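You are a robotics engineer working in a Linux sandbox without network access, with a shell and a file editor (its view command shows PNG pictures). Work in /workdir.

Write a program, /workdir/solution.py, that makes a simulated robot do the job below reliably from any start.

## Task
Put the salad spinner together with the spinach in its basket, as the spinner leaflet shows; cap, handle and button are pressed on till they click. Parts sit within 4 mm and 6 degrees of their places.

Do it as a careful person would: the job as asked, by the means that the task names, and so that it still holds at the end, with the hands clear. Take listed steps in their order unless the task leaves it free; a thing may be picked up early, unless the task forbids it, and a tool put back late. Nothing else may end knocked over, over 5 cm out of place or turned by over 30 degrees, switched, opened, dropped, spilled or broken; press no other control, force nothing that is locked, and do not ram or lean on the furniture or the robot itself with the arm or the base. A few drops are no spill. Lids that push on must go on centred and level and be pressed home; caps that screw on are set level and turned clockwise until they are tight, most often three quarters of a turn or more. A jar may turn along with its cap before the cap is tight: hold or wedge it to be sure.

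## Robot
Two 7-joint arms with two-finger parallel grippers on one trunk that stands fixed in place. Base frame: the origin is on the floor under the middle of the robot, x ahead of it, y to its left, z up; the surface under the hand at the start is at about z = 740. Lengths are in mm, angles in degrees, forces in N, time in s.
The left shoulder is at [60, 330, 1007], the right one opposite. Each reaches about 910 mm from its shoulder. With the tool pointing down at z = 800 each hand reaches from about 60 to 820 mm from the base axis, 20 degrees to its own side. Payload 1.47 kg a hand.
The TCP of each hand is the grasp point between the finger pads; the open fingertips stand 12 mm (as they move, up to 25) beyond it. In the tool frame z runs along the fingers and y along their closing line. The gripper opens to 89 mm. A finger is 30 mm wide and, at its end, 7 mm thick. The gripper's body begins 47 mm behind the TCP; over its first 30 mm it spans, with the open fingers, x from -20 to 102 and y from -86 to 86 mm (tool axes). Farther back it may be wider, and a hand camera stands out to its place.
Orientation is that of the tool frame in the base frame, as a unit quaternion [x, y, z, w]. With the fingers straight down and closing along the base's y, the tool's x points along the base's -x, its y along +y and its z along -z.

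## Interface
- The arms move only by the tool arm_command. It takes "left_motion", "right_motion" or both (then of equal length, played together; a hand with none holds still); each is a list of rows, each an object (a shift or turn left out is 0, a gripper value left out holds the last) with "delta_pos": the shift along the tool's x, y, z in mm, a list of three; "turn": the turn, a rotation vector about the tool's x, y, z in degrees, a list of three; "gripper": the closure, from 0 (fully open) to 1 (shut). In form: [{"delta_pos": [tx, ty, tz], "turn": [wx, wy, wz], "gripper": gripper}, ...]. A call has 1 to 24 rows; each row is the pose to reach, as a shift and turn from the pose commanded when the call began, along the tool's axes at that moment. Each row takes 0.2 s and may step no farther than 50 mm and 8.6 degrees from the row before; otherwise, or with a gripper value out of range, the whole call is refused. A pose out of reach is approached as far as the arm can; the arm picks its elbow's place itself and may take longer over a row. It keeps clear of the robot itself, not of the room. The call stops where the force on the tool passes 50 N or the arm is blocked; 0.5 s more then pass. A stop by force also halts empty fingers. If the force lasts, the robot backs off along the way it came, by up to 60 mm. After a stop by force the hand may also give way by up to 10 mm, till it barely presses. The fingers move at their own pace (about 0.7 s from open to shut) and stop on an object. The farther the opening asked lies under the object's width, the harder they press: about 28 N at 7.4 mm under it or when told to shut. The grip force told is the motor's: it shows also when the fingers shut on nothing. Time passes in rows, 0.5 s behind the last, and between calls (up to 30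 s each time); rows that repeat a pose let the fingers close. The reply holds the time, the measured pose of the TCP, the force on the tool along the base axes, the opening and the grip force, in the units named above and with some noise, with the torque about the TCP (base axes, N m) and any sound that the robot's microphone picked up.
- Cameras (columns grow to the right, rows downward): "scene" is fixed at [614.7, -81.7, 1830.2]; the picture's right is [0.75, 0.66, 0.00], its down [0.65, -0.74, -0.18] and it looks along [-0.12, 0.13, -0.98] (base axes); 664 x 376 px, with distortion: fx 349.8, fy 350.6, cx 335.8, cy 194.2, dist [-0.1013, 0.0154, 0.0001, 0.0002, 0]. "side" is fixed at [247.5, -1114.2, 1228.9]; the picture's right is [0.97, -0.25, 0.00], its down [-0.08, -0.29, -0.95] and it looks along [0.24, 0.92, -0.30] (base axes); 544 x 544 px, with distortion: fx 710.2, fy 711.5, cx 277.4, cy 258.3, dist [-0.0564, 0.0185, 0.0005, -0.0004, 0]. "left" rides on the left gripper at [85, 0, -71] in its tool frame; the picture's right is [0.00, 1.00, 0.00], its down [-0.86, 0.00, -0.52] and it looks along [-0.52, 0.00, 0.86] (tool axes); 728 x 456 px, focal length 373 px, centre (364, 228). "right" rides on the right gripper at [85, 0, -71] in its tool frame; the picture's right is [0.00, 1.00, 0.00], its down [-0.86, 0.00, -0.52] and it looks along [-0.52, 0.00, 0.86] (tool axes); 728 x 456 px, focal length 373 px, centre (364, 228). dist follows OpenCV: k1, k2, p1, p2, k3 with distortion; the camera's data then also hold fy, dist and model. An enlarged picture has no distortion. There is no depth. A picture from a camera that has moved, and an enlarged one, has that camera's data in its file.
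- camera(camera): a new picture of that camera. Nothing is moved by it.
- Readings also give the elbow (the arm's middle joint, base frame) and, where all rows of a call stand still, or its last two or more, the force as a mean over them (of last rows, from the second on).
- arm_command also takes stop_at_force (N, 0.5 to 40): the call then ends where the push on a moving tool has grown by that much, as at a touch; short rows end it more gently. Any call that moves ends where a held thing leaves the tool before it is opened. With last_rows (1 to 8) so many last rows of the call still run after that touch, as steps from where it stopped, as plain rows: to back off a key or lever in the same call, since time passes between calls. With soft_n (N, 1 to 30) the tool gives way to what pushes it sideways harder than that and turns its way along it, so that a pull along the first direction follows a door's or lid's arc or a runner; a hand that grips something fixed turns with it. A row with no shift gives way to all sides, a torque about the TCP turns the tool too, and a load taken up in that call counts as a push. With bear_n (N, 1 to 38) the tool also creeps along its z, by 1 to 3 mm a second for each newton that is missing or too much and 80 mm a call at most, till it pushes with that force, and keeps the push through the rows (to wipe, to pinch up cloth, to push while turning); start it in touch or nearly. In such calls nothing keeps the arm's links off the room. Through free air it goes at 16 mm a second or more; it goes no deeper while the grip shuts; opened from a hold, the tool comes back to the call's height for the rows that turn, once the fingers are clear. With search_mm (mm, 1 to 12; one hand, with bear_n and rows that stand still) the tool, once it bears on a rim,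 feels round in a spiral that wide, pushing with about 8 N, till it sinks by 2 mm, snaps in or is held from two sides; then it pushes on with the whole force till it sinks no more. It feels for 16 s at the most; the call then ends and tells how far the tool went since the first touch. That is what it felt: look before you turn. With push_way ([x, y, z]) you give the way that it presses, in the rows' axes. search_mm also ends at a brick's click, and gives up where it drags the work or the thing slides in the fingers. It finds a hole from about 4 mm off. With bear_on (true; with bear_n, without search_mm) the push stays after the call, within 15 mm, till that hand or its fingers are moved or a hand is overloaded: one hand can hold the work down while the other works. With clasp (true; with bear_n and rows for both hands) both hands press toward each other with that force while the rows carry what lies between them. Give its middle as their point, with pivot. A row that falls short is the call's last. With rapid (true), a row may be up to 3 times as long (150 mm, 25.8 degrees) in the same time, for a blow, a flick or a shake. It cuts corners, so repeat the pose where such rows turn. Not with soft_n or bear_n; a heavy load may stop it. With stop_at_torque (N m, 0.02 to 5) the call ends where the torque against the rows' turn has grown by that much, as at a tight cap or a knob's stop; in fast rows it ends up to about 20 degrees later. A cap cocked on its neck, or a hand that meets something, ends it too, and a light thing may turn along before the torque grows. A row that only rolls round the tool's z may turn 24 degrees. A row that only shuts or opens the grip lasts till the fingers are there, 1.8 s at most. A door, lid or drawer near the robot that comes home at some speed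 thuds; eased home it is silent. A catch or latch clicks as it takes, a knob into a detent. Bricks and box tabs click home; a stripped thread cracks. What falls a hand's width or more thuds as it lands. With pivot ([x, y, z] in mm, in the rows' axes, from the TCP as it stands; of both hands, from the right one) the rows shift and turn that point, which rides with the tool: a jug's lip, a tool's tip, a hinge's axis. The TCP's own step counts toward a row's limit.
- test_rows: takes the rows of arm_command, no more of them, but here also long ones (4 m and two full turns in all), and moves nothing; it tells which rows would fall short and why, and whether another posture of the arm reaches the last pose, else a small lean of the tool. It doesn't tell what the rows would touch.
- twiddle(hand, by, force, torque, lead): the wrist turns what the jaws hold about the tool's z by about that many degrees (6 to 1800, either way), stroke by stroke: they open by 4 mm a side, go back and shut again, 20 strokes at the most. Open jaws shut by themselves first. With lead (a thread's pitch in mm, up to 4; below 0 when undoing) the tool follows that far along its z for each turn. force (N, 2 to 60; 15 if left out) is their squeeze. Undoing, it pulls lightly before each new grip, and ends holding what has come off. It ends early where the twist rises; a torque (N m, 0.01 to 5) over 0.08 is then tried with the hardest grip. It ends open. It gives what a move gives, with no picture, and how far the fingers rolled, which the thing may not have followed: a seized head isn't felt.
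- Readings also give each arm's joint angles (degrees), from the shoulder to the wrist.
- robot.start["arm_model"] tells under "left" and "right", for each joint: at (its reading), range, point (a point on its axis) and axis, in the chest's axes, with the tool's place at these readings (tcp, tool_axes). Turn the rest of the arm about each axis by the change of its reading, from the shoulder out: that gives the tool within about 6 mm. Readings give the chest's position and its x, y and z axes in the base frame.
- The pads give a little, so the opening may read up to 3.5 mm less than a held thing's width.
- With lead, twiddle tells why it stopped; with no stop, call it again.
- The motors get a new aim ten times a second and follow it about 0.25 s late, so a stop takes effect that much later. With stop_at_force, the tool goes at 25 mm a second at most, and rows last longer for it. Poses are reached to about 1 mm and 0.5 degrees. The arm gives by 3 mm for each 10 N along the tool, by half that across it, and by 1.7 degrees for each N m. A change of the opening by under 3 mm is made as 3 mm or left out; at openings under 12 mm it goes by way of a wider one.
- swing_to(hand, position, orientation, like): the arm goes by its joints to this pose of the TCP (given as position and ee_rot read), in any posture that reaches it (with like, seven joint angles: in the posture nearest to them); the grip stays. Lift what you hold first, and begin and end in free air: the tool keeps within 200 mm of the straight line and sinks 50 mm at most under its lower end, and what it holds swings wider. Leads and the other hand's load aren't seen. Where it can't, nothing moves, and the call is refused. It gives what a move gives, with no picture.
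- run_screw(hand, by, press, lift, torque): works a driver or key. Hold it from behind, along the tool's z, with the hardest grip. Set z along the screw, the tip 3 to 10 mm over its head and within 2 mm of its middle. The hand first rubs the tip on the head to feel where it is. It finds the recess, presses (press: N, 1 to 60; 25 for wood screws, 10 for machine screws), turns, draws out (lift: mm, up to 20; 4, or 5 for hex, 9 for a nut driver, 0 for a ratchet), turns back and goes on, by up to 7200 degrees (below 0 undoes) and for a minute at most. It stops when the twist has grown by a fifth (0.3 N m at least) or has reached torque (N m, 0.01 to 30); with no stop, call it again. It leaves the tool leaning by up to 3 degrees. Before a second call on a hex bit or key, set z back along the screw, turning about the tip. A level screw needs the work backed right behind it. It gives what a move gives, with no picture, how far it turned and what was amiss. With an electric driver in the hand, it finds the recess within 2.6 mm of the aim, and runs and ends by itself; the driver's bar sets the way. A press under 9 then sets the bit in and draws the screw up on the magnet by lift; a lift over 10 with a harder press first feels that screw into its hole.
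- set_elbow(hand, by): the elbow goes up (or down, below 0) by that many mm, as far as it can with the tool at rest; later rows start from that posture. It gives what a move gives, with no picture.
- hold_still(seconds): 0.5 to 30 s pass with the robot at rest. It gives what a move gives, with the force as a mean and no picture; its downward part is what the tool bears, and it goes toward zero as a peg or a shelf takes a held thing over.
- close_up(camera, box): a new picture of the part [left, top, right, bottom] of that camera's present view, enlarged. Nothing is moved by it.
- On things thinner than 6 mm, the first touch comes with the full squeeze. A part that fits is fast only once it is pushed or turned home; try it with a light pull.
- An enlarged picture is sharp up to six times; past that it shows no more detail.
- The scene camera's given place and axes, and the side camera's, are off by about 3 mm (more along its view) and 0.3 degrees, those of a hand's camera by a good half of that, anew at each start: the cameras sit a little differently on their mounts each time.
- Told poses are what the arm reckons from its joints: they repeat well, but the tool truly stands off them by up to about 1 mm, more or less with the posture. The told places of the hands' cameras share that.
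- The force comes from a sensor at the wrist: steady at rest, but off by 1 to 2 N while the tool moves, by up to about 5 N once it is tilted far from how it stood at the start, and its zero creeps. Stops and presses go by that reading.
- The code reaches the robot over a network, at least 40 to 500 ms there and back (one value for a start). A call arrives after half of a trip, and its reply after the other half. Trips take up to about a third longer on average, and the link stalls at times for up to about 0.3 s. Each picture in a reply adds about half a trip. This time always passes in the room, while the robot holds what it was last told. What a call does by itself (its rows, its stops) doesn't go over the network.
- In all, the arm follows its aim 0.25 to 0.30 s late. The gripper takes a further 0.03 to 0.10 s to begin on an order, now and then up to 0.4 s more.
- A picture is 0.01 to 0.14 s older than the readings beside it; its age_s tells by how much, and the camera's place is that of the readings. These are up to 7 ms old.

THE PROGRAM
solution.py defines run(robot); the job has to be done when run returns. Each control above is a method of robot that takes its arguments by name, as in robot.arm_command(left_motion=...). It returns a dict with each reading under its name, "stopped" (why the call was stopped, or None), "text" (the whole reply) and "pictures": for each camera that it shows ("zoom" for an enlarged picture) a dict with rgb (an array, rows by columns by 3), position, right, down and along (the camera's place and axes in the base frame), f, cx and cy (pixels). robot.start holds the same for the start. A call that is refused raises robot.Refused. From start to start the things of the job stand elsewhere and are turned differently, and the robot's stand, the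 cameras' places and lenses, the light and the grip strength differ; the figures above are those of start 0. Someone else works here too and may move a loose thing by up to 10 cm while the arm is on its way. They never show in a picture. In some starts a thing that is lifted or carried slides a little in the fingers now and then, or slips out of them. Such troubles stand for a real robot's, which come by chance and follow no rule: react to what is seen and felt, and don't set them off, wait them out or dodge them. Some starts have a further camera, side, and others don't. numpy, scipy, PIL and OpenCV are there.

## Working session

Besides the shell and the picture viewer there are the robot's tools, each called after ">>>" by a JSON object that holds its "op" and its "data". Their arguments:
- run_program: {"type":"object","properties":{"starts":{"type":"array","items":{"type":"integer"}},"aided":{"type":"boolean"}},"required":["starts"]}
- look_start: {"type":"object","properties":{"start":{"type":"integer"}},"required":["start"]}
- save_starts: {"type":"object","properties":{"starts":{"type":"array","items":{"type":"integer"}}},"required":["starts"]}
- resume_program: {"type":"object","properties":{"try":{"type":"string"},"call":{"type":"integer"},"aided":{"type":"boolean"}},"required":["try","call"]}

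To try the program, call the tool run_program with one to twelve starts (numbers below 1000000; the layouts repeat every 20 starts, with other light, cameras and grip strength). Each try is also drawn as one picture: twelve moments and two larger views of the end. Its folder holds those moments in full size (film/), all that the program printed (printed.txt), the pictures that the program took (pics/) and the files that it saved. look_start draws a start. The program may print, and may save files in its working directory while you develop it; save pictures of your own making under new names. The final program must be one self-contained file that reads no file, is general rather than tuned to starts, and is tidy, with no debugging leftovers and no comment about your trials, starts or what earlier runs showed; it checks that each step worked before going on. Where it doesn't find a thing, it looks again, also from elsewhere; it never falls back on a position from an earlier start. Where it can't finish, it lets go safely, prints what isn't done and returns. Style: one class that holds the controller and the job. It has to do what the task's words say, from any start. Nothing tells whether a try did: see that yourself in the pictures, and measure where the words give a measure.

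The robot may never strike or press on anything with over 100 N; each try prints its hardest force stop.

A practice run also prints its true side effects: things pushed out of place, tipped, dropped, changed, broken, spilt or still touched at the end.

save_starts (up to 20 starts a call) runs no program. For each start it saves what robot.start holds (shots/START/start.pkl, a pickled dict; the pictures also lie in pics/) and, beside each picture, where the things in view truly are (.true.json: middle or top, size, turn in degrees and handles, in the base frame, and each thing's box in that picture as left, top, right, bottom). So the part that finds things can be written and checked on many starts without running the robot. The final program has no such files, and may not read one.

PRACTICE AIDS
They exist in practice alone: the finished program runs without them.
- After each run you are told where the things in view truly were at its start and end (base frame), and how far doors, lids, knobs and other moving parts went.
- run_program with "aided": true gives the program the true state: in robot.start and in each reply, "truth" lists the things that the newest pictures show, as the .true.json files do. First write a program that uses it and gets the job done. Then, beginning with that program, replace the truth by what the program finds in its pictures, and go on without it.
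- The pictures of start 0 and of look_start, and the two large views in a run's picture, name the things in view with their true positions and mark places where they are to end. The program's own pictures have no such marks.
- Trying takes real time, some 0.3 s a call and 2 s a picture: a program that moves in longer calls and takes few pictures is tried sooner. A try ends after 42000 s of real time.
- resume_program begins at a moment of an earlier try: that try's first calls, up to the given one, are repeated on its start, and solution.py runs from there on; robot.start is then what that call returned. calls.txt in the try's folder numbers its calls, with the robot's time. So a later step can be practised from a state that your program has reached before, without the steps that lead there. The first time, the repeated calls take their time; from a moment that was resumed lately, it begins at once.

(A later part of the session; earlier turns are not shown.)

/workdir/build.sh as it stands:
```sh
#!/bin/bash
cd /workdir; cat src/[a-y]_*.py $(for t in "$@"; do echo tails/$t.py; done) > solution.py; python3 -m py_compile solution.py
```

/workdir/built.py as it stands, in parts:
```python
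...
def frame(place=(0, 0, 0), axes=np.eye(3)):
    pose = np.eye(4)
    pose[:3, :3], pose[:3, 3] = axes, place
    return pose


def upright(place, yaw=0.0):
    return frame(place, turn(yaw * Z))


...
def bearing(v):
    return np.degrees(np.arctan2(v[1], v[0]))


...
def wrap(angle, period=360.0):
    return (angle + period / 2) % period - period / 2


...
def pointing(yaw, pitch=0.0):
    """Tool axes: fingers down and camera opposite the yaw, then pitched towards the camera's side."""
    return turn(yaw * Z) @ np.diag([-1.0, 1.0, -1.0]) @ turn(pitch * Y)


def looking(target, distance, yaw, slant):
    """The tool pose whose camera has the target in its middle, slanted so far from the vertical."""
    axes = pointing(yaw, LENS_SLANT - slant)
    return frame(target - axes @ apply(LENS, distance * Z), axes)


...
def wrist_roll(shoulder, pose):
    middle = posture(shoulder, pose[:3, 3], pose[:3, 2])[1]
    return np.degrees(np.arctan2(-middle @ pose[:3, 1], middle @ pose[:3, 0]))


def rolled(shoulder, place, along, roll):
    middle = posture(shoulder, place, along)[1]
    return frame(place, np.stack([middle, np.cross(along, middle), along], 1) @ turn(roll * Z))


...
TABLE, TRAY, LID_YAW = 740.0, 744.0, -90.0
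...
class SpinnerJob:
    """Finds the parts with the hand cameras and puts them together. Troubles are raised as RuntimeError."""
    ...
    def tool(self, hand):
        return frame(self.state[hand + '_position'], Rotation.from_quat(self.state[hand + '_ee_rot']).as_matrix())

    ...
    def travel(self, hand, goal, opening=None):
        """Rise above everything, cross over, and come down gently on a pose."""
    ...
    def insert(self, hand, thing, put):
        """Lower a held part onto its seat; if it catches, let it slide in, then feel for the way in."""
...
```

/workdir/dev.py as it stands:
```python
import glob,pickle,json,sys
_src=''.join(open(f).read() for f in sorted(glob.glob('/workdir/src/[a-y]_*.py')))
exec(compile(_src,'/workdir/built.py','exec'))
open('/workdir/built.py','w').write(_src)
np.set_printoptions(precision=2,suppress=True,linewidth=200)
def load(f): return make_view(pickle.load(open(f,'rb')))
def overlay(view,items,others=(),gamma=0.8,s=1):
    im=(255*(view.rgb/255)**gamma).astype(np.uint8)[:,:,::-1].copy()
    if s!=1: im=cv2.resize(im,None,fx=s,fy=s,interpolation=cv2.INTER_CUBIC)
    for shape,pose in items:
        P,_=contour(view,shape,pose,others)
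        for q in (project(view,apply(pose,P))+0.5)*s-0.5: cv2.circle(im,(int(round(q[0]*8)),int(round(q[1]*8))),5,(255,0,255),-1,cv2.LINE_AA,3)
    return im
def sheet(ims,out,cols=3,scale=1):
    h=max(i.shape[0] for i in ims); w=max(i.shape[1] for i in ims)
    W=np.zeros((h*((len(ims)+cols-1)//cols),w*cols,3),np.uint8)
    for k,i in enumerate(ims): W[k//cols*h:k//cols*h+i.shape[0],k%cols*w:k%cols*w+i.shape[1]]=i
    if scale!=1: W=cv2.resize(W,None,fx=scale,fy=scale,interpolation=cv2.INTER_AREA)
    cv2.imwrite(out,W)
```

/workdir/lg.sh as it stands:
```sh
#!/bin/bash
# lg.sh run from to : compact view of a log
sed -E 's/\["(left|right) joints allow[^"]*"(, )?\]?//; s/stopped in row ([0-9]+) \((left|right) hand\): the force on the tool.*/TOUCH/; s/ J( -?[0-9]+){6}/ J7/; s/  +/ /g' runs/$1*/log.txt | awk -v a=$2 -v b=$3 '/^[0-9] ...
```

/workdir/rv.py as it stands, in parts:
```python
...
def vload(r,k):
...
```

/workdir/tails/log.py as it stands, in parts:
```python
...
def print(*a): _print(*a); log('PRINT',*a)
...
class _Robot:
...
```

View /workdir/runs/020_start3/film.png

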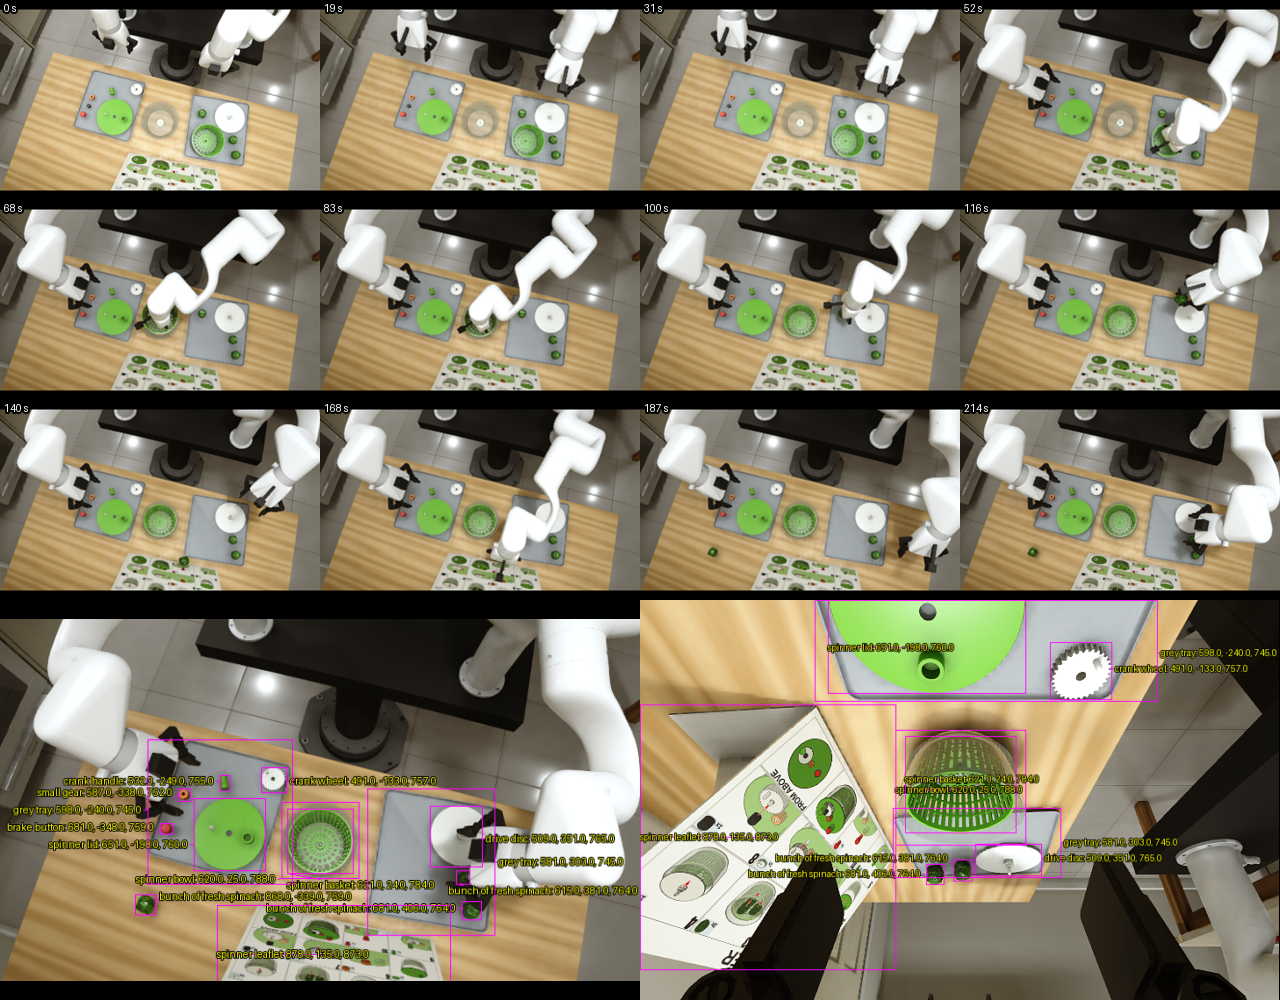

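```bash
cd /workdir && grep -nE "DONE|PRINT" runs/020_start0/log.txt | cut -c1-150; ./lg.sh 020_start0 262 372 200 | grep -v SPOTS
```

```text
89:DONE True basket z 748.0 err [-0.3  0.6  0. ] yaw 0.0 lean 0.0/0 true [585.0, 95.0, 784.0]
115:DONE True spinach z 751.0 err [-2.3 -2.4  0. ] yaw 0.0 lean 0.0/0 true [587.0, 65.0, 771.0]
143:DONE True spinach z 751.0 err [-2.3 -2.4  0. ] yaw 0.0 lean 0.0/0 true [587.0, 65.0, 771.0]
169:DONE True spinach z 751.0 err [ 0.6 -2.2  0. ] yaw 0.0 lean 0.0/0 true [587.0, 65.0, 771.0]
197:DONE True disc z 814.0 err [0.2 1.4 0.5] yaw 0.5 lean 0.0/0 true [584.0, 94.0, 835.0]
231:DONE True lid z 829.0 err [-0.6 -0.3 -0.5] yaw 0.0 lean 0.0/0 true [585.0, 95.0, 846.0]
262:DONE True gear z 839.0 err [ 0.1 -0.3  0. ] yaw -0.3 lean 0.0/0 true [585.0, 94.0, 847.0]
292:DONE True wheel z 839.0 err [ 0.4 -0.5 -0.5] yaw 0.0 lean 0.0/0 true [585.0, 53.0, 853.0]
324:DONE True cap z 854.0 err [-0.6  0.6 -0.5] yaw 0.0 lean 0.0/0 true [587.0, 52.0, 862.0]
379:DONE True handle z 853.0 err [-0.2 -0.8 -1. ] yaw 0.0 lean 0.0/0 true [586.0, 31.0, 872.0]
440:NOTDONE True button z 838.3 err [-0.1  0.1 -0.7] yaw 0.0 lean 2.1/0 true [574.0, 110.0, 854.0]
441:PRINT Trying again: the button is not seen on its seat.
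446:NOTDONE True button z 838.5 err [-0.2  0.1 -0.5] yaw 0.0 lean 1.9/0 true [574.0, 110.0, 854.0]
461:PRINT Trying again: the right arm cannot reach its goal.
467:PRINT Trying again: the right arm cannot reach its goal.
488:PRINT Trying again: the button does not go onto its seat.
505:PRINT Trying again: the button does not go onto its seat.
521:PRINT Stopped because the button does not go onto its seat. Not in place: button
262 462s r press/rise 3 [585.3 51.2 917.4] yaw 150 lean 1 F [ 0. 0.2 -0.1] o 0.0 20.6 J7 54 
263 464s r gauge_base/look_at/travel 5 [573.1 53.4 987.9] yaw -180 lean 21 F [ 0. 0.2 -0.3] o 0.0 20.4 J7 36 
264 465s r gauge_base/look_at/travel/set_fingers 1 [573.2 53.7 988.3] yaw -180 lean 21 F [0.3 0.3 0.1] o 88.8 0.0 J7 36 
 MEASURE inspect gauge_base wheel #73 score 0.72 z 838.5 err [-0.2 0. -1. ] yaw -0.3 lean 0.1/0 true [585.0, 52.0, 853.0]
266 469s r find/look_at/travel 12 [ 373.4 -277.9 1037.7] yaw 180 lean 31 F [0.2 0.3 0.5] o 88.8 0.0 J7 50 
 MEASURE identify search handle #75 score 0.25 z 743.9 err [4.4 8.4 6.9] yaw 0.0 lean 0.0/84 true [411.0, -278.0, 755.0]
 MEASURE identify search handle #75 score 0.82 z 752.4 err [-0.2 -0.5 -1. ] yaw 0.0 lean 85.0/84 true [411.0, -278.0, 755.0]
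269 473s r take/travel 10 [ 417.9 -265. 899.7] yaw -115 lean 0 F [-0.2 0. 0.2] o 88.8 0.1 J7 -16 
270 474s r take/travel/set_fingers 1 [ 417.8 -264.8 899.9] yaw -115 lean 0 F [-0.1 0. 0.3] o 32.0 0.1 J7 -16 
271 479s r take/travel/feel 19 [ 417.8 -264.2 806.9] yaw -115 lean 0 F [0.2 0.1 0.3] o 32.0 0.0 J7 -11 
 MEASURE inspect take handle #76 score 0.80 z 752.4 err [-0. -0.1 -0.6] yaw 0.0 lean 83.8/84 true [411.0, -278.0, 755.0]
273 480s r take 1 [ 417.1 -264.5 803.8] yaw -114 lean 1 F [0. 0.3 0.5] o 32.0 0.1 J7 -12 
274 483s r take/feel 11 [ 417.1 -265.5 776.4] yaw -114 lean 1 F [-0.1 0.3 0.3] o 32.0 0.1 J7 -10 
275 485s r take/set_fingers 1 [ 417. -265.4 776.7] yaw -114 lean 1 F [-0.5 0.5 0.9] o 23.1 28.0 J7 -10 
276 486s r take/rise 3 [ 417.2 -265.4 796.5] yaw -114 lean 1 F [-0.2 0.4 -0.2] o 23.1 28.3 J7 -11 
277 488s r put/travel 7 [ 417.2 -265. 920.3] yaw -114 lean 1 F [0.1 0. 0.1] o 23.1 27.8 J7 -17 
278 492s r put/travel 14 [593.3 6. 935.3] yaw -74 lean 85 F [0.2 0.6 0.5] o 23.1 27.9 J7 -82 
279 493s r put/travel/feel 2 [590.9 6.3 927.4] yaw -74 lean 84 F [-0.3 0.7 0.8] o 23.1 28.1 J7 -85 
 MEASURE measure_hold put handle #77 score 0.35 z 891.1 err [-1.1 0.2 -1.9] yaw 0.0 lean 0.3/7 true [586.0, 26.0, 911.0]
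 MEASURE measure_hold put handle #77 score 0.66 z 891.8 err [ 0.1 0. -1.3] yaw 0.0 lean 6.8/7 true [586.0, 26.0, 911.0]
 MEASURE sight_seat run wheel #78 score 0.34 z 839.0 err [ 0.8 -4. -0.5] yaw -0.3 lean 0.0/0 true [585.0, 52.0, 853.0]
 SEAT handle #78 False z 839.0 err [-0.2 0. -0.5] yaw -0.3 lean 0.0/0 true [585.0, 52.0, 853.0]
 MEASURE bowl_near watch_spinner bowl #79 score 0.47 z 739.9 err [-1.2 -6.3 -0.6] yaw 0.0 lean 0.0/0 true [585.0, 96.0, 788.0]
 MEASURE watch_spinner put lid #80 score 0.82 z 828.5 err [ 1. -0.5 -1. ] yaw -0.2 lean 0.0/0 true [584.0, 94.0, 846.0]
284 497s r put/travel 1 [591.2 6.3 935.3] yaw -74 lean 84 F [0.1 0.6 0.5] o 23.1 27.5 J7 -84 
285 498s r put/travel 1 [588.1 2.3 940. ] yaw -74 lean 86 F [0. 0.9 0.6] o 23.1 28.0 J7 -79 
286 499s r put/travel/feel 3 [588. 1. 927.2] yaw -74 lean 86 F [0. 0.5 0.7] o 23.1 27.6 J7 -81 
 MEASURE measure_hold put handle #81 score 0.66 z 892.2 err [ 0.2 -0.3 -0.8] yaw 0.0 lean 0.6/1 true [581.0, 21.0, 911.0]
 MEASURE sight_seat run wheel #82 score 0.69 z 839.0 err [ 0.5 -0.1 -0.5] yaw 0.6 lean 0.0/0 true [585.0, 52.0, 853.0]
 SEAT handle #82 True z 839.0 err [ 0.5 -0.1 -0.5] yaw 0.6 lean 0.0/0 true [585.0, 52.0, 853.0]
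289 501s r put 1 [592.9 10.8 923.8] yaw -74 lean 86 F [-0.1 0.2 0.7] o 23.1 28.3 J7 -80 
290 502s r put 2 [592.6 12.1 920. ] yaw -73 lean 86 F [0.1 0.6 0.3] o 23.1 27.8 J7 -81 
291 507s r put/insert/feel 19 [593.1 11.7 888.1] yaw -74 lean 86 F [0.5 0.6 1.4] o 23.1 28.0 J7 -86 ['TOUCH']
292 508s r put/let_go/set_fingers 1 [593.1 11.7 888.1] yaw -74 lean 86 F [0.5 0.5 0.9] o 31.7 0.2 J7 -86 
293 509s r put/let_go/rise 4 [592.7 11.4 918.4] yaw -74 lean 86 F [0.2 0.7 0.7] o 31.7 0.0 J7 -83 
294 511s r confirm/look_at/travel 2 [592.5 11.4 938.5] yaw -74 lean 86 F [0. 0.6 0.5] o 31.7 0.1 J7 -82 
295 514s r confirm/look_at/travel 10 [587.3 22.3 978. ] yaw -90 lean 17 F [-0.5 0.5 0.5] o 31.7 0.0 J7 -40 
296 515s r confirm/look_at/travel/set_fingers 1 [587.3 22.2 977.6] yaw -90 lean 17 F [-0.2 0.2 0.3] o 88.8 0.0 J7 -40 
 MEASURE inspect confirm handle #83 score 0.74 z 852.8 err [-0.2 -0.9 -1.2] yaw 0.0 lean 0.2/0 true [586.0, 31.0, 872.0]
DONE True handle z 853.0 err [-0.2 -0.8 -1. ] yaw 0.0 lean 0.0/0 true [586.0, 31.0, 872.0]
298 517s r press/travel 3 [584.9 31. 933. ] yaw -90 lean 0 F [-0.1 0.3 0.1] o 88.8 0.1 J7 -30 
299 519s r press/travel/set_fingers 1 [585.8 30.3 933.4] yaw -90 lean 0 F [0.1 0.3 0.3] o 0.0 22.7 J7 -30 
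300 520s r press 3 [585.7 30. 925.1] yaw -90 lean 0 F [-0.1 0.1 0.1] o 0.0 22.5 J7 -30 
301 522s r press/feel 9 [585.9 30.6 914.2] yaw -90 lean 0 F [-0.3 0.1 1. ] o 0.0 22.8 J7 -30 ['TOUCH']
302 525s r press/bear 8 [586. 30.8 914.1] yaw -90 lean 0 F [-0.3 -0.1 3.8] o 0.0 22.3 J7 -30 bear_n=4 
303 527s r press/bear 8 [585.8 30.9 914. ] yaw -90 lean 0 F [ 0. -0.1 7.7] o 0.0 22.2 J7 -29 bear_n=8 
304 530s r press/bear 8 [585.9 30.9 913.8] yaw -90 lean 1 F [-0.6 -0.4 14.2] o 0.0 22.1 J7 -29 bear_n=14 
305 532s r press/bear 8 [585.4 30.8 913.7] yaw -90 lean 1 F [-0.3 -0.4 20.6] o 0.0 21.9 J7 -29 bear_n=20 
306 534s r press/bear 8 [585.2 30.4 912.5] yaw -90 lean 1 F [-0.3 0.1 25.6] o 0.0 22.3 J7 -29 bear_n=26 ['heard: snap']
307 537s r press/bear 8 [585.2 30.4 912.6] yaw -90 lean 1 F [ 0.5 0.3 20.3] o 0.0 21.8 J7 -29 bear_n=20 
308 539s r press/bear 8 [585.2 30.4 912.7] yaw -90 lean 1 F [ 0.1 0.3 15.2] o 0.0 21.4 J7 -29 bear_n=14 
309 541s r press/bear 8 [585.2 30.1 912.8] yaw -90 lean 0 F [-0.2 0.9 7.4] o 0.0 21.8 J7 -29 bear_n=8 
310 544s r press/bear 8 [585. 30. 912.8] yaw -90 lean 0 F [-0.4 -0.1 4.8] o 0.0 22.0 J7 -30 bear_n=4 
311 546s r press/bear 8 [585. 29.3 912.9] yaw -90 lean 0 F [-0.2 0.3 0.6] o 0.0 22.7 J7 -30 bear_n=1 
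312 548s r press/rise 3 [585.1 29.8 938.2] yaw -90 lean 0 F [0. 0.3 0.1] o 0.0 22.7 J7 -30 
313 550s r gauge_base/look_at/travel 9 [ 585.8 90.6 1067.7] yaw -150 lean 21 F [0.4 0.2 0.1] o 0.0 22.4 J7 34 
314 552s r gauge_base/look_at/travel/set_fingers 1 [ 586. 90. 1067.1] yaw -150 lean 21 F [0. 0.1 0.1] o 88.8 0.0 J7 34 
 MEASURE inspect gauge_base lid #84 score 0.84 z 829.9 err [-0.1 -0.3 0.4] yaw -0.5 lean 0.0/0 true [584.0, 94.0, 846.0]
316 556s r find/look_at/travel 13 [ 422.4 -321.3 1038.9] yaw 180 lean 31 F [-0.1 0.6 -0.2] o 88.8 0.1 J7 48 
 MEASURE identify search button #86 score 0.92 z 742.7 err [ 0.1 -0.2 -1.3] yaw 0.0 lean 0.0/0 true [461.0, -322.0, 759.0]
 MEASURE identify search button #86 score 0.19 z 752.5 err [-3. -5.3 -3.6] yaw 0.0 lean 78.9/0 true [461.0, -322.0, 759.0]
319 560s r take/travel 9 [ 465.7 -315.2 921.9] yaw -120 lean 12 F [-0.3 0.3 0.4] o 88.8 0.0 J7 -15 
320 562s r take/travel/set_fingers 1 [ 466. -315.3 921.5] yaw -120 lean 12 F [-0.1 0.2 0.2] o 34.3 0.1 J7 -15 
321 567s r take/travel/feel 22 [ 465.4 -315.2 812.6] yaw -120 lean 12 F [0. 0.4 0.3] o 34.3 0.1 J7 -13 
 MEASURE inspect take button #87 score 0.83 z 743.0 err [ 0.3 -0.9 -1. ] yaw 0.0 lean 0.1/0 true [461.0, -322.0, 759.0]
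323 568s r take 2 [ 464.5 -316.5 808. ] yaw -120 lean 12 F [0. 0.1 0.1] o 34.3 0.1 J7 -13 
324 571s r take/feel 7 [ 464.9 -316.6 792.1] yaw -120 lean 12 F [0.1 0.2 0.1] o 34.3 0.1 J7 -13 
325 572s r take/set_fingers 1 [ 465. -316.7 792.1] yaw -120 lean 12 F [0. 0.2 0.1] o 24.8 27.7 J7 -13 
326 573s r take/rise 3 [ 464.7 -316. 812.1] yaw -120 lean 12 F [-0.2 0.3 0.1] o 24.8 27.9 J7 -13 
327 576s r put/travel 8 [ 464.3 -316.3 956.7] yaw -120 lean 12 F [-0.1 0.4 0. ] o 24.8 28.0 J7 -16 
328 579s r put/travel 13 [550.1 108.7 955.6] yaw -134 lean 12 F [0.1 0.1 0.2] o 24.8 28.1 J7 25 
329 581s r put/travel/feel 6 [548.5 108.3 925.3] yaw -134 lean 12 F [-0.2 0.1 0.1] o 24.8 27.6 J7 26 
 MEASURE measure_hold put button #88 score 0.77 z 876.2 err [ 0.2 -0.2 -1.8] yaw 0.0 lean 0.3/0 true [543.0, 103.0, 893.0]
 MEASURE sight_seat run lid #89 score 0.69 z 828.9 err [ 0.5 -0.8 -0.6] yaw -0.5 lean 0.0/0 true [584.0, 94.0, 846.0]
 SEAT button #89 True z 829.0 err [ 0.5 -0.8 -0.5] yaw -0.5 lean 0.0/0 true [584.0, 94.0, 846.0]
332 583s r put 5 [557. 115. 924.9] yaw -134 lean 12 F [-0.2 0. 0. ] o 24.8 28.3 J7 28 ['right hand out of reach, approached as far as the arm can: row 2 (row 2: joint 1 at its end (1 is at the shoulde
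333 584s r put 16 [558.1 115.5 924.7] yaw -134 lean 12 F [0. 0.1 0. ] o 24.8 28.1 J7 28 ['right hand out of reach, approached as far as the arm can: row 2 (row 2: joint 1 at its end (1 is at the shoul
334 586s r put/insert/feel 24 [560.2 114.8 924. ] yaw -135 lean 12 F [-0.1 0.2 -0.1] o 24.8 27.4 J7 29 ['right hand out of reach, approached as far as the arm can: row 2 (row 2: joint 1 at its end (1 
335 587s r put/insert/feel 24 [562.9 114.6 922.7] yaw -135 lean 12 F [-0.2 0.3 0. ] o 24.8 27.9 J7 28 ['right hand out of reach, approached as far as the arm can: row 2 (row 2: joint 1 at its end (1 i
336 588s r put/insert/feel 24 [564.6 113.7 921.5] yaw -135 lean 12 F [-0.1 0.2 0.1] o 24.8 27.8 J7 29 ['right hand out of reach, approached as far as the arm can: row 2 (row 2: joint 1 at its end (1 i
337 589s r put/insert/feel 24 [566.9 113.5 920.8] yaw -135 lean 12 F [-0.2 0.1 -0.1] o 24.8 27.6 J7 29 ['right hand out of reach, approached as far as the arm can: row 2 (row 2: joint 1 at its end (1 
338 590s r put/insert/feel 24 [569. 113.6 919.7] yaw -136 lean 12 F [0. 0. 0.1] o 24.8 27.9 J7 29 ['right hand out of reach, approached as far as the arm can: row 2 (row 2: joint 1 at its end (1 is at
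339 591s r put/insert/feel 24 [570.9 113.5 918.4] yaw -136 lean 12 F [-0.3 0.5 0.1] o 24.8 27.7 J7 29 ['right hand out of reach, approached as far as the arm can: row 2 (row 2: joint 1 at its end (1 i
340 593s r put/insert/feel 24 [572.2 113.3 916.8] yaw -136 lean 12 F [0. 0. 0.2] o 24.8 28.1 J7 28 ['right hand out of reach, approached as far as the arm can: row 3 (row 3: joint 1 at its end (1 is a
341 594s r put/insert/feel 24 [573.4 113.4 915.6] yaw -136 lean 13 F [-0.1 0.4 0.3] o 24.8 27.2 J7 29 ['right hand out of reach, approached as far as the arm can: row 2 (row 2: joint 1 at its end (1 i
342 595s r put/insert/feel 24 [574.5 113.4 914.2] yaw -136 lean 13 F [0. 0.1 0. ] o 24.8 27.7 J7 29 ['right hand out of reach, approached as far as the arm can: row 2 (row 2: joint 1 at its end (1 is 
343 596s r put/insert/feel 24 [575.2 113.9 913.3] yaw -136 lean 13 F [0. 0.1 0. ] o 24.8 27.9 J7 29 ['right hand out of reach, approached as far as the arm can: row 2 (row 2: joint 1 at its end (1 is 
344 597s r put/insert/feel 24 [576.6 113.9 912.5] yaw -136 lean 13 F [-0.2 0.1 0.3] o 24.8 28.1 J7 28 ['right hand out of reach, approached as far as the arm can: row 2 (row 2: joint 1 at its end (1 i
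345 599s r put/insert/feel 24 [578.2 113.6 911.1] yaw -136 lean 13 F [-0.3 0.2 0.3] o 24.8 27.6 J7 28 ['right hand out of reach, approached as far as the arm can: row 2 (row 2: joint 1 at its end (1 i
346 600s r put/insert/feel 24 [578.5 113.3 910. ] yaw -136 lean 13 F [-0.3 0.3 0.4] o 24.8 27.8 J7 28 ['right hand out of reach, approached as far as the arm can: row 2 (row 2: joint 1 at its end (1 i
347 602s r put/insert/bear 8 [578.8 113.9 888. ] yaw -136 lean 13 F [-0.1 -0.4 5.1] o 24.8 27.6 J7 29 bear_n=7 
348 604s r put/insert/bear 8 [578.5 113.8 888.1] yaw -137 lean 13 F [-0.2 0.3 1. ] o 24.8 28.0 J7 30 bear_n=1 
349 606s r put/let_go/set_fingers 1 [578.9 113.5 888.7] yaw -137 lean 13 F [-0.1 0.6 0.2] o 34.6 0.0 J7 30 
350 607s r put/let_go/rise 4 [579.3 112.9 918. ] yaw -137 lean 13 F [-0.2 0.4 0.2] o 34.6 0.1 J7 29 
351 608s r confirm/look_at/travel 1 [579.6 112.5 922.5] yaw -137 lean 13 F [0. 0.1 0.2] o 34.6 0.1 J7 28 ['right hand out of reach, approached as far as the arm can: row 1 (row 1: joint 1 at its end (
352 610s r confirm/look_at/travel 3 [566.1 105.4 962.1] yaw -150 lean 16 F [-0.6 0.3 0.2] o 34.6 0.1 J7 45 
353 611s r confirm/look_at/travel/set_fingers 1 [566.1 105.5 962. ] yaw -150 lean 16 F [-0.3 0.1 0.2] o 88.8 0.0 J7 45 
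 MEASURE inspect confirm button #90 score 0.87 z 838.3 err [-0.1 0.1 -0.7] yaw 0.0 lean 2.1/0 true [574.0, 110.0, 854.0]
NOTDONE True button z 838.3 err [-0.1 0.1 -0.7] yaw 0.0 lean 2.1/0 true [574.0, 110.0, 854.0]
PRINT Trying again: the button is not seen on its seat.
355 613s r gauge_base/look_at/travel 4 [ 586.1 94.5 1067.1] yaw -150 lean 21 F [0.2 0. 0.2] o 88.8 0.0 J7 39 
 MEASURE inspect gauge_base lid #91 score 0.84 z 829.5 err [-0.1 -0.2 -0. ] yaw -0.5 lean 0.0/0 true [584.0, 94.0, 846.0]
357 616s r confirm/look_at/travel 4 [566.7 106. 961.5] yaw -150 lean 16 F [0.2 0.3 0. ] o 88.8 0.0 J7 45 
 MEASURE inspect confirm button #92 score 0.87 z 838.5 err [-0.2 0.1 -0.5] yaw 0.0 lean 1.9/0 true [574.0, 110.0, 854.0]
NOTDONE True button z 838.5 err [-0.2 0.1 -0.5] yaw 0.0 lean 1.9/0 true [574.0, 110.0, 854.0]
359 618s r take/travel 2 [576.5 113.8 927.2] yaw -139 lean 14 F [0. 0.8 0.5] o 88.8 0.1 J7 32 ['right hand out of reach, approached as far as the arm can: row 2 (row 2: joint 1 at its end (1 is at the
360 620s r take/travel/set_fingers 1 [576.6 113.3 927. ] yaw -139 lean 14 F [0.1 0.2 0.4] o 34.6 0.0 J7 32 
361 621s r take/travel/feel 4 [578.1 114.5 907.8] yaw -137 lean 14 F [0. 0.1 0.2] o 34.6 0.0 J7 31 
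 MEASURE inspect take button #93 score 0.70 z 838.7 err [ 0. 0.4 -0.3] yaw 0.0 lean 1.9/0 true [574.0, 110.0, 854.0]
363 623s r take 1 [578.1 114.2 907.1] yaw -137 lean 14 F [0. 0.1 0. ] o 34.6 0.0 J7 31 ['right hand out of reach, approached as far as the arm can: row 1 (row 1: joint 1 at its end (1 is at the should
364 625s r take/feel 8 [579.2 115.4 888.6] yaw -137 lean 14 F [-0.5 0.3 0. ] o 34.6 0.0 J7 31 
365 626s r take/set_fingers 1 [579.7 114.6 888. ] yaw -137 lean 14 F [-0.3 0.3 -0.1] o 25.1 28.0 J7 31 
366 628s r take/rise 3 [579.6 114.7 889. ] yaw -137 lean 14 F [-0.1 0.2 0. ] o 25.1 27.7 J7 31 ['right hand out of reach, approached as far as the arm can: row 1 (row 1: joint 1 at its end (1 is at th
367 629s r put/travel 4 [579.9 113.8 899.9] yaw -138 lean 14 F [-0.5 1.6 0.4] o 25.1 27.2 J7 31 ['right hand out of reach, approached as far as the arm can: row 1 (row 1: joint 1 at its end (1 is at t
368 630s r put/travel 3 [581.4 111.7 908.4] yaw -138 lean 14 F [0.1 0.4 0. ] o 25.1 27.8 J7 31 ['right hand out of reach, approached as far as the arm can: row 1 (row 1: joint 1 at its end (1 is at th
369 631s r put/travel 3 [581.8 111.1 917.5] yaw -138 lean 14 F [-0.1 0.4 0. ] o 25.1 27.4 J7 30 ['right hand out of reach, approached as far as the arm can: row 1 (row 1: joint 1 at its end (1 is at t
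370 632s r put/travel 2 [581.2 110.3 925.1] yaw -138 lean 14 F [0. 0.2 0.1] o 25.1 28.5 J7 31 ['right hand out of reach, approached as far as the arm can: row 1 (row 1: joint 1 at its end (1 is at the
371 632s r put/travel 2 [583. 109.2 933.3] yaw -138 lean 14 F [-0.1 0.2 0. ] o 25.1 27.7 J7 30 ['right hand out of reach, approached as far as the arm can: row 1 (row 1: joint 1 at its end (1 is at th
372 634s r put/travel 2 [580.2 107.6 947.1] yaw -138 lean 14 F [ 0.4 -0.1 0.4] o 25.1 28.2 J7 30 ['right hand out of reach, approached as far as the arm can: row 1 (row 1: joint 1 at its end (1 is at 
PRINT Trying again: the right arm cannot reach its goal.
```

View /workdir/runs/020_start0/film.png

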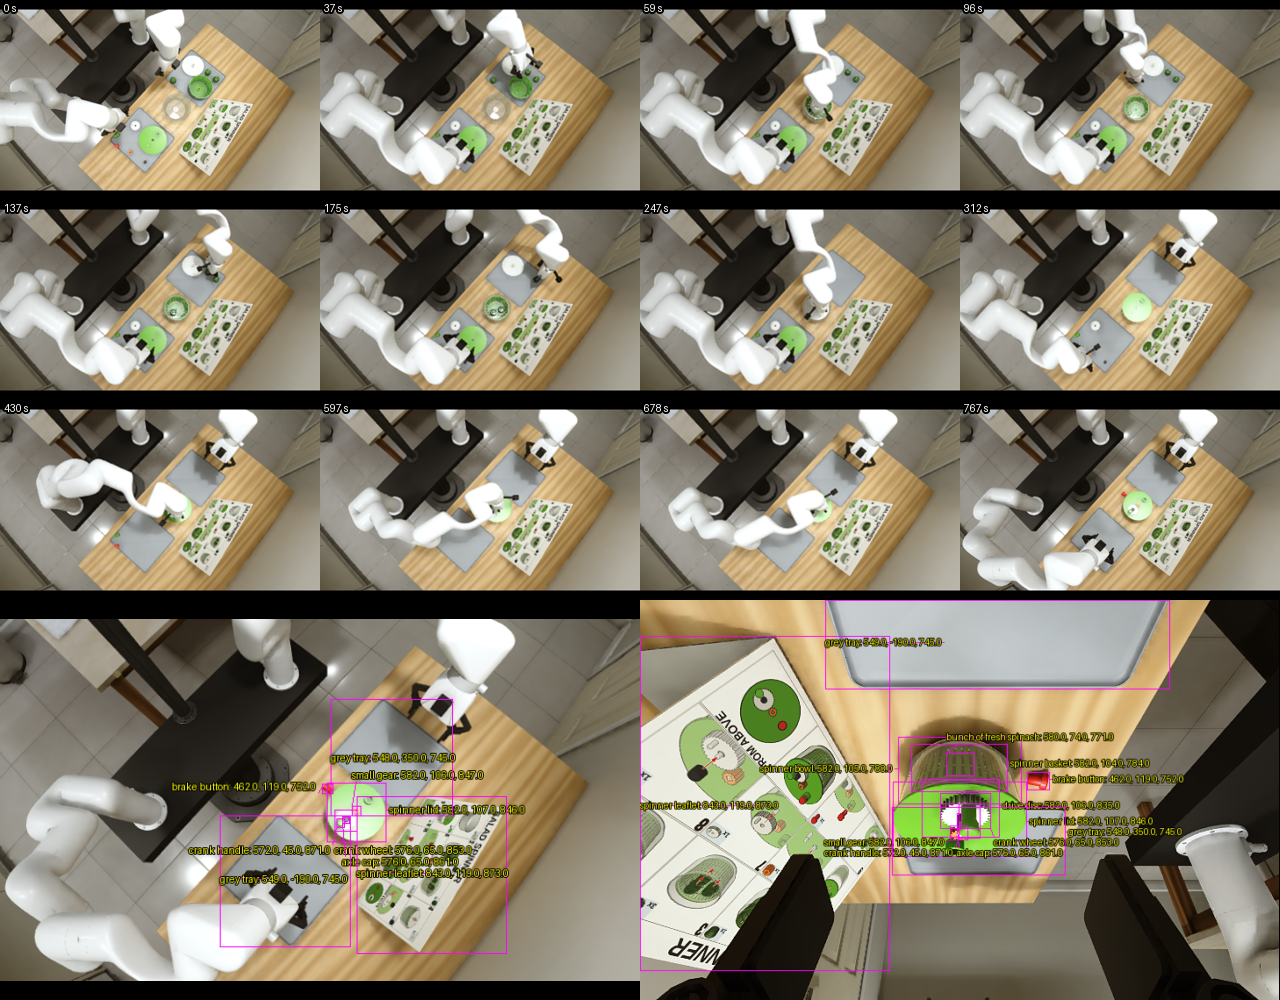

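```bash
cd /workdir && grep -E "^[0-9]+ [0-9]+s r .*travel " runs/020_start0/log.txt | awk '{printf "%s %s ", $1,$4; s=$0; sub(/^[^\[]*/,"",s); sub(/ F \[[^\]]*\] o [0-9.]+ [0-9.]+/,"",s); print substr(s,1,90)}' | sed -n '1,90p' | awk 'NR%2==1 || NR>35' ; grep -m2 "out of reach" runs/020_start0/log.txt | cut -c150-600; grep -m2 "joints allow" runs/020_start0/log.txt | cut -c100-600; python3 - <<'E'
import pickle,glob
s=pickle.load(open(sorted(glob.glob('/workdir/shots/*/start.pkl'))[0],'rb'))
for h in ('left','right'):
    m=s['arm_model'][h]
    for k in m: print(h,k,m[k])
E
```

```text
4 survey/travel [ 481.5 -256.7 1067.8] yaw -174 lean 30 J 32 -33 -17 140 -24 45 21 
19 hand_for/park/travel [ 584.2 -166.3 1036.9] yaw 90 lean 24 J 28 11 -22 96 29 74 88 
151 find/look_at/travel [ 566.5 -146.7 1038. ] yaw -180 lean 31 J 35 -8 -12 125 -23 36 38 
162 put/travel [605.5 -98.2 915. ] yaw -179 lean 12 J 34 19 -11 105 -2 45 25 
172 confirm/look_at/travel [588.5 145.1 901.4] yaw -180 lean 12 J 48 47 -6 62 -4 63 45 
176 find/look_at/travel [ 509.4 -299.4 1038. ] yaw 180 lean 31 J 19 -27 -14 142 -16 34 16 
187 put/travel [ 545.4 -300.   912.4] yaw -105 lean 0 J 29 7 -27 118 4 55 -75 
196 confirm/look_at/travel [584.3  85.4 955.8] yaw -90 lean 16 J 40 34 -8 76 20 63 -64 
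201 find/look_at/travel [ 426.8 -170.9 1038.8] yaw -150 lean 31 J 48 -41 -24 150 -21 39 9 
212 put/travel [ 438.4 -161.8  920.1] yaw -159 lean 0 J 60 -9 -35 133 -6 55 8 
221 confirm/look_at/travel [585.9  49.9 982.4] yaw -90 lean 16 J 44 30 -17 78 24 67 -69 
226 find/look_at/travel [ 639.8 -314.9 1038.1] yaw -120 lean 31 J 21 12 -33 99 40 66 -86 
230 take/travel [ 654.9 -281.7  896. ] yaw 60 lean 0 J 47 42 -58 89 38 69 102 
239 put/travel [582.9 104.7 926.9] yaw 90 lean 0 J 59 54 -43 52 34 84 116 
250 press/travel [587.   52.4 913.4] yaw 150 lean 0 J 58 44 -36 69 26 74 53 
266 find/look_at/travel [ 373.4 -277.9 1037.7] yaw 180 lean 31 J 56 -68 -28 157 -49 68 50 
277 put/travel [ 417.2 -265.   920.3] yaw -114 lean 1 J 87 -51 -66 139 -47 74 -17 
284 put/travel [591.2   6.3 935.3] yaw -74 lean 84 J 140 -100 -89 92 -18 54 -84 
285 put/travel [588.1   2.3 940. ] yaw -74 lean 86 J 140 -99 -90 92 -15 55 -79 
294 confirm/look_at/travel [592.5  11.4 938.5] yaw -74 lean 86 J 142 -97 -91 91 -12 54 -82 
295 confirm/look_at/travel [587.3  22.3 978. ] yaw -90 lean 17 J 163 -46 -111 83 -32 68 -40 
298 press/travel [584.9  31.  933. ] yaw -90 lean 0 J 176 -58 -106 70 -54 88 -30 
313 gauge_base/look_at/travel [ 585.8   90.6 1067.7] yaw -150 lean 21 J 175 -43 -106 74 -53 73 34 
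316 find/look_at/travel [ 422.4 -321.3 1038.9] yaw 180 lean 31 J 65 -71 -42 150 -62 73 48 
319 take/travel [ 465.7 -315.2  921.9] yaw -120 lean 12 J 88 -72 -71 135 -61 79 -15 
327 put/travel [ 464.3 -316.3  956.7] yaw -120 lean 12 J 88 -71 -66 132 -57 82 -16 
328 put/travel [550.1 108.7 955.6] yaw -134 lean 12 J 175 -55 -103 80 -58 74 25 
351 confirm/look_at/travel [579.6 112.5 922.5] yaw -137 lean 13 J 175 -70 -92 76 -76 80 28 ['right hand out of reach,
352 confirm/look_at/travel [566.1 105.4 962.1] yaw -150 lean 16 J 173 -64 -91 81 -75 81 45 
355 gauge_base/look_at/travel [ 586.1   94.5 1067.1] yaw -150 lean 21 J 174 -57 -88 72 -72 85 39 
357 confirm/look_at/travel [566.7 106.  961.5] yaw -150 lean 16 J 173 -64 -92 80 -76 81 45 
359 take/travel [576.5 113.8 927.2] yaw -139 lean 14 J 176 -70 -91 77 -78 82 32 ['right hand out of reach,
367 put/travel [579.9 113.8 899.9] yaw -138 lean 14 J 175 -76 -88 78 -84 83 31 ['right hand out of reach,
368 put/travel [581.4 111.7 908.4] yaw -138 lean 14 J 175 -75 -88 77 -84 84 31 ['right hand out of reach,
369 put/travel [581.8 111.1 917.5] yaw -138 lean 14 J 176 -73 -89 76 -82 84 30 ['right hand out of reach,
370 put/travel [581.2 110.3 925.1] yaw -138 lean 14 J 176 -73 -88 76 -82 84 31 ['right hand out of reach,
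371 put/travel [583.  109.2 933.3] yaw -138 lean 14 J 176 -72 -88 75 -81 85 30 ['right hand out of reach,
372 put/travel [580.2 107.6 947.1] yaw -138 lean 14 J 175 -70 -89 76 -78 84 30 ['right hand out of reach,
373 put/travel [580.8 107.4 953. ] yaw -138 lean 14 J 175 -69 -88 75 -78 84 30 ['right hand out of reach,
374 put/travel [579.6 107.3 953.2] yaw -139 lean 14 J 175 -68 -90 76 -76 83 31 ['right hand out of reach,
375 put/travel [579.5 107.3 956.9] yaw -139 lean 14 J 175 -68 -90 75 -76 84 31 
376 put/travel [579.7 107.3 957.1] yaw -140 lean 14 J 175 -66 -92 75 -74 82 31 ['right hand out of reach,
377 put/travel [578.2 106.3 956.6] yaw -141 lean 14 J 175 -66 -92 76 -74 82 32 ['right hand out of reach,
378 put/travel [572.   97.5 956.4] yaw -104 lean 12 J 174 -70 -88 73 -70 86 -7 
397 put/travel [587.7 112.6 929. ] yaw -107 lean 15 J 175 -71 -92 72 -71 79 -5 ['right hand out of reach,
398 put/travel [587.8 112.2 935.2] yaw -107 lean 15 J 175 -70 -92 72 -70 80 -6 ['right hand out of reach,
399 put/travel [588.4 111.6 940.3] yaw -107 lean 15 J 176 -70 -92 71 -70 80 -6 ['right hand out of reach,
400 put/travel [572.1  96.3 956.6] yaw -105 lean 14 J 171 -68 -89 77 -69 81 -6 
412 put/travel [589.  125.  956.9] yaw -105 lean 18 J 176 -71 -89 71 -71 78 -7 
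413 put/travel [573.8 101.5 956.7] yaw -105 lean 19 J 168 -70 -87 81 -71 77 -5 
425 withdraw/travel [583.9 132.2 946.5] yaw -105 lean 19 J 175 -72 -89 72 -72 77 -7 ['right hand out of reach,
426 withdraw/travel [575.  113.8 957.2] yaw -137 lean 20 J 171 -64 -93 84 -76 74 33 
431 withdraw/park/travel [ 584.1 -172.5 1038.3] yaw 90 lean 24 J 124 -57 -81 95 -39 79 132 
 as far as the arm can: row 2 (row 2: joint 1 at its end (1 is at the shoulder); short by 12.0 mm and 0.0 degrees)']
s far as the arm can: row 2 (row 2: joint 1 at its end (1 is at the shoulder); short by 5.0 mm and 0.0 degrees)']
left at [39.14, -17.29, -15.07, 122.1, -4.5, 74.7, -153.91]
left range [[-175.0, 175.0], [-116.0, 118.0], [-175.0, 175.0], [-3.0, 181.0], [-175.0, 175.0], [-95.0, 178.0], [-175.0, 175.0]]
left point [[60.0, 330.0, 0.0], [60.0, 330.0, 0.0], [-7.6, 385.0, 279.8], [38.6, 365.0, 294.8], [356.7, 217.2, 278.8], [356.7, 217.2, 278.8], [425.0, 183.9, 181.8]]
left axis [[0.0, 0.0, -1.0], [0.6312, 0.7756, 0.0], [0.2306, -0.1876, -0.9548], [0.4168, 0.9057, -0.0773], [-0.8673, 0.4218, 0.2643], [0.4369, 0.8995, -0.0016], [0.001, 0.0013, 1.0]]
left slides [False, False, False, False, False, False, False]
left tcp [424.9, 183.7, 32.0]
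left tool_axes [[-1.0, -0.0033, 0.001], [-0.0033, 1.0, -0.0013], [-0.001, -0.0013, -1.0]]
right at [82.31, -25.0, -49.32, 120.15, -19.22, 77.4, -139.94]
right range [[-175.0, 175.0], [-116.0, 118.0], [-175.0, 175.0], [-3.0, 181.0], [-175.0, 175.0], [-95.0, 178.0], [-175.0, 175.0]]
right point [[60.0, -330.0, 0.0], [60.0, -330.0, 0.0], [43.4, -452.7, 265.6], [87.0, -427.3, 280.0], [371.3, -221.1, 277.1], [371.3, -221.1, 277.1], [429.6, -172.2, 180.2]]
right axis [[0.0, 0.0, 1.0], [-0.991, 0.1339, 0.0], [-0.0566, -0.4187, 0.9063], [-0.554, 0.7684, 0.3204], [0.7466, 0.6288, -0.2171], [-0.6443, 0.7647, -0.001], [0.0014, -0.0001, -1.0]]
right slides [False, False, False, False, False, False, False]
right tcp [429.8, -172.2, 30.4]
right tool_axes [[-1.0, -0.0009, -0.0014], [-0.0009, 1.0, -0.0002], [0.0014, -0.0001, -1.0]]
```

```bash
cd /workdir && for r in 017_start0 018_start0 018_start3 019_start0 019_start3 020_start0; do echo $r; grep -A4 -E "take/set_fingers .* o (3[3-9]|4[0-9])\." runs/$r/log.txt | grep -E "^[0-9]+ " | sed -E 's/.* (take\/set_fingers|take\/rise|put\/travel|put) .* F (\[[^]]*\]) o ([0-9.]+) ([0-9.]+) J[ 0-9-]*(.*)/\1 \3 \4 \5/' | cut -c1-60 | tr '\n' '|' | sed 's/take\/set_fingers/\n  set/g; s/put\/travel//g; s/take\/rise//g'; echo; done; grep -h "heard" runs/01[6-9]*/log.txt runs/02*/log.txt | sed -E 's/.*(heard[^]]*).*/\1/' | sort | uniq -c; ls runs/020_start3; cat runs/020_start3/printed.txt | tail -5; sed -n 55,60p runs/020_start3/calls.txt | cut -c1-300
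```

```text
017_start0

  set 36.3 0.0 ["left joints allow a turn about t|69 118s l find/look_at/travel 5 [440.8 229.5 807.1] yaw -180|70 119s l find/look_at/travel 4 [440.3 230.4 878.5] yaw -180|
  set 37.0 8.9 ["left joints allow a turn about t| 37.6 1.8 ["left joints allow a turn about the tool| 37.6 1.5 ["left joints allow a turn about the too| 37.6 1.5 ["left joints allow a turn about the too|
  set 38.3 3.3 ["left joints allow a turn about t| 38.3 3.9 ["left joints allow a turn about the tool| 38.3 4.1 ["left joints allow a turn about the too| 38.3 4.0 ["left joints allow a turn about the too|
  set 38.9 3.8 ["left joints allow a turn about t| 38.9 3.4 ["left joints allow a turn about the tool| 38.9 4.2 ["left joints allow a turn about the too| 38.9 4.0 ["left joints allow a turn about the too|
018_start0

  set 38.9 4.3 | 38.9 4.3 | 38.9 4.1 | 38.9 3.6 |
  set 38.9 4.5 | 38.9 4.5 | 38.9 4.1 | 38.9 4.5 |
  set 38.3 4.0 | 38.3 3.1 | 38.3 3.5 | 38.3 3.2 |
018_start3

  set 38.1 3.0 | 38.1 2.6 | 38.1 2.8 | 37.5 2.6 |
  set 38.4 5.5 | 38.4 5.1 | 38.4 4.9 | 38.4 5.5 |
  set 38.4 3.6 | 38.4 4.2 | 38.4 4.4 | 38.4 3.8 |
019_start0

  set 38.9 4.8 | 38.9 4.4 | 38.9 4.1 | 38.9 4.7 |
  set 38.9 4.1 | 38.9 4.2 | 38.9 4.0 | 38.9 4.4 |
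  set 38.3 4.2 | 38.3 4.4 | 38.3 4.3 | 38.3 4.0 |
019_start3

  set 38.1 3.5 | 38.1 2.9 | 38.1 2.9 | 38.1 3.2 |
  set 38.4 4.9 | 38.4 4.0 | 38.4 4.1 | 38.4 4.3 |
  set 38.8 3.3 | 38.4 4.0 | 38.4 3.8 | 38.4 3.8 |
020_start0

  set 38.9 4.7 | 38.9 4.4 | 38.9 4.2 | 38.9 4.4 |
  set 38.9 4.1 | 38.9 3.9 | 38.9 4.4 | 38.9 4.6 |
  set 38.3 2.9 | 38.3 2.7 | 38.3 3.1 | 38.3 3.4 |
      4 heard: snap'
      4 heard: thud'
calls.txt
film
film.png
log.txt
pics
printed.txt
solution.py
v001.pkl
v002.pkl
v003.pkl
v004.pkl
v005.fit
v005.pkl
v006.fit
v006.pkl
v007.pkl
v008.pkl
v009.pkl
v010.fit
v010.pkl
v011.fit
v011.pkl
v012.fit
v012.pkl
v013.fit
v013.pkl
v014.fit
v014.pkl
v015.fit
v015.pkl
v016.fit
v016.pkl
v017.fit
v017.pkl
v018.pkl
v019.fit
v019.pkl
v020.fit
v020.pkl
v021.fit
v021.pkl
v022.fit
v022.pkl
v023.fit
v023.pkl
v024.pkl
v025.pkl
v026.pkl
v027.pkl
v028.pkl
v029.pkl
v030.pkl
v031.pkl
v032.pkl
v033.pkl
v034.pkl
v035.pkl
v036.pkl
v037.pkl
v038.pkl
v039.pkl
v040.pkl
v041.pkl
v042.pkl
v043.pkl
v044.pkl
v045.pkl
v046.pkl
v047.pkl
v048.pkl
v049.pkl
v050.pkl
v051.pkl
v052.pkl
v053.pkl
v054.pkl
v055.pkl
v056.pkl
v057.pkl
v058.pkl
Trying again: the spinach is not in the fingers.
Trying again: the spinach is not in the fingers.
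Trying again: there is no way to take the spinach.
Trying again: there is no way to take the spinach.
Stopped because there is no way to take the spinach. Not in place: spinach, spinach, spinach, disc, lid, gear, wheel, cap, handle, button
55 104.1 s arm_command
56 108.3 s arm_command
57 110.2 s arm_command
58 111.4 s arm_command
59 113.4 s arm_command
60 115.8 s arm_command
```

```bash
cd /workdir
cat > tails/elbow.py <<'E'

def run(robot):
    _D.job=j=SpinnerJob(_Robot(robot))
    j.bowl.pose=upright([584,96,740],-90)
    def st(t): print(t, np.round(j.state['right_joint angles']).astype(int).tolist(), np.round(j.state['right_elbow']).tolist(), np.round(j.state['right_position']).tolist(), round(j.state['time']))
    def up():
        r=robot.set_elbow(hand='right',by=400); j.state.update(r); print([l[:200] for l in r['text'].split('\n') if not l.startswith(('left','right_','time','chest','right joints'))]); st('up')
    j.travel('left',looking(np.array([520,300,TRAY]),430,180,0)); 
    j.travel('right',frame([373,-278,1038],pointing(180,31))); st('look')
    for k in range(2):
        if k: up()
        j.travel('right',frame([417,-265,920],pointing(-115))); st('pick')
        j.travel('right',frame([591,6,945],pointing(-74,-84))); st('level')
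        j.travel('right',frame([585,30,950],pointing(-90))); st('press')
        sh=j.shoulder['right']
        j.travel('right',rolled(sh,np.array([400,-250,1040.]),-Z,wrist_roll(sh,j.tool('right')))); st('rest')
        up()
        j.travel('right',frame([585,146,930],pointing(-134,12))); st('socket')
        j.travel('right',frame([373,-278,1038],pointing(180,31))); st('look')
E
./build.sh log elbow; python3 - <<'E'
import sys; sys.path.insert(0,'/workdir')
from dev import *
T=frame([0,0,0],pointing(-74,-84)); print(T[:3,:3].round(2), wrap(bearing(T[:3,1])-90))
from rv import *
v=vload('020_start0',77); print(v.tool.round(2))
E
```

```text
[[-0.03  0.96  0.27]
 [ 0.1   0.28 -0.96]
 [-0.99  0.   -0.1 ]] -74.0
[[ -0.03   0.96  -0.28 590.9 ]
 [  0.09   0.28   0.96   6.3 ]
 [  1.     0.    -0.1  927.4 ]
 [  0.     0.     0.     1.  ]]
```

```bash
cd /workdir && sed -i 's/pointing(-74,-84)/pointing(-74,84)/' tails/elbow.py && ./build.sh log elbow && python3 -c "
from dev import *
print(pointing(-74,84).round(2))"
```

```text
[[-0.03  0.96 -0.27]
 [ 0.1   0.28  0.96]
 [ 0.99  0.   -0.1 ]]
```

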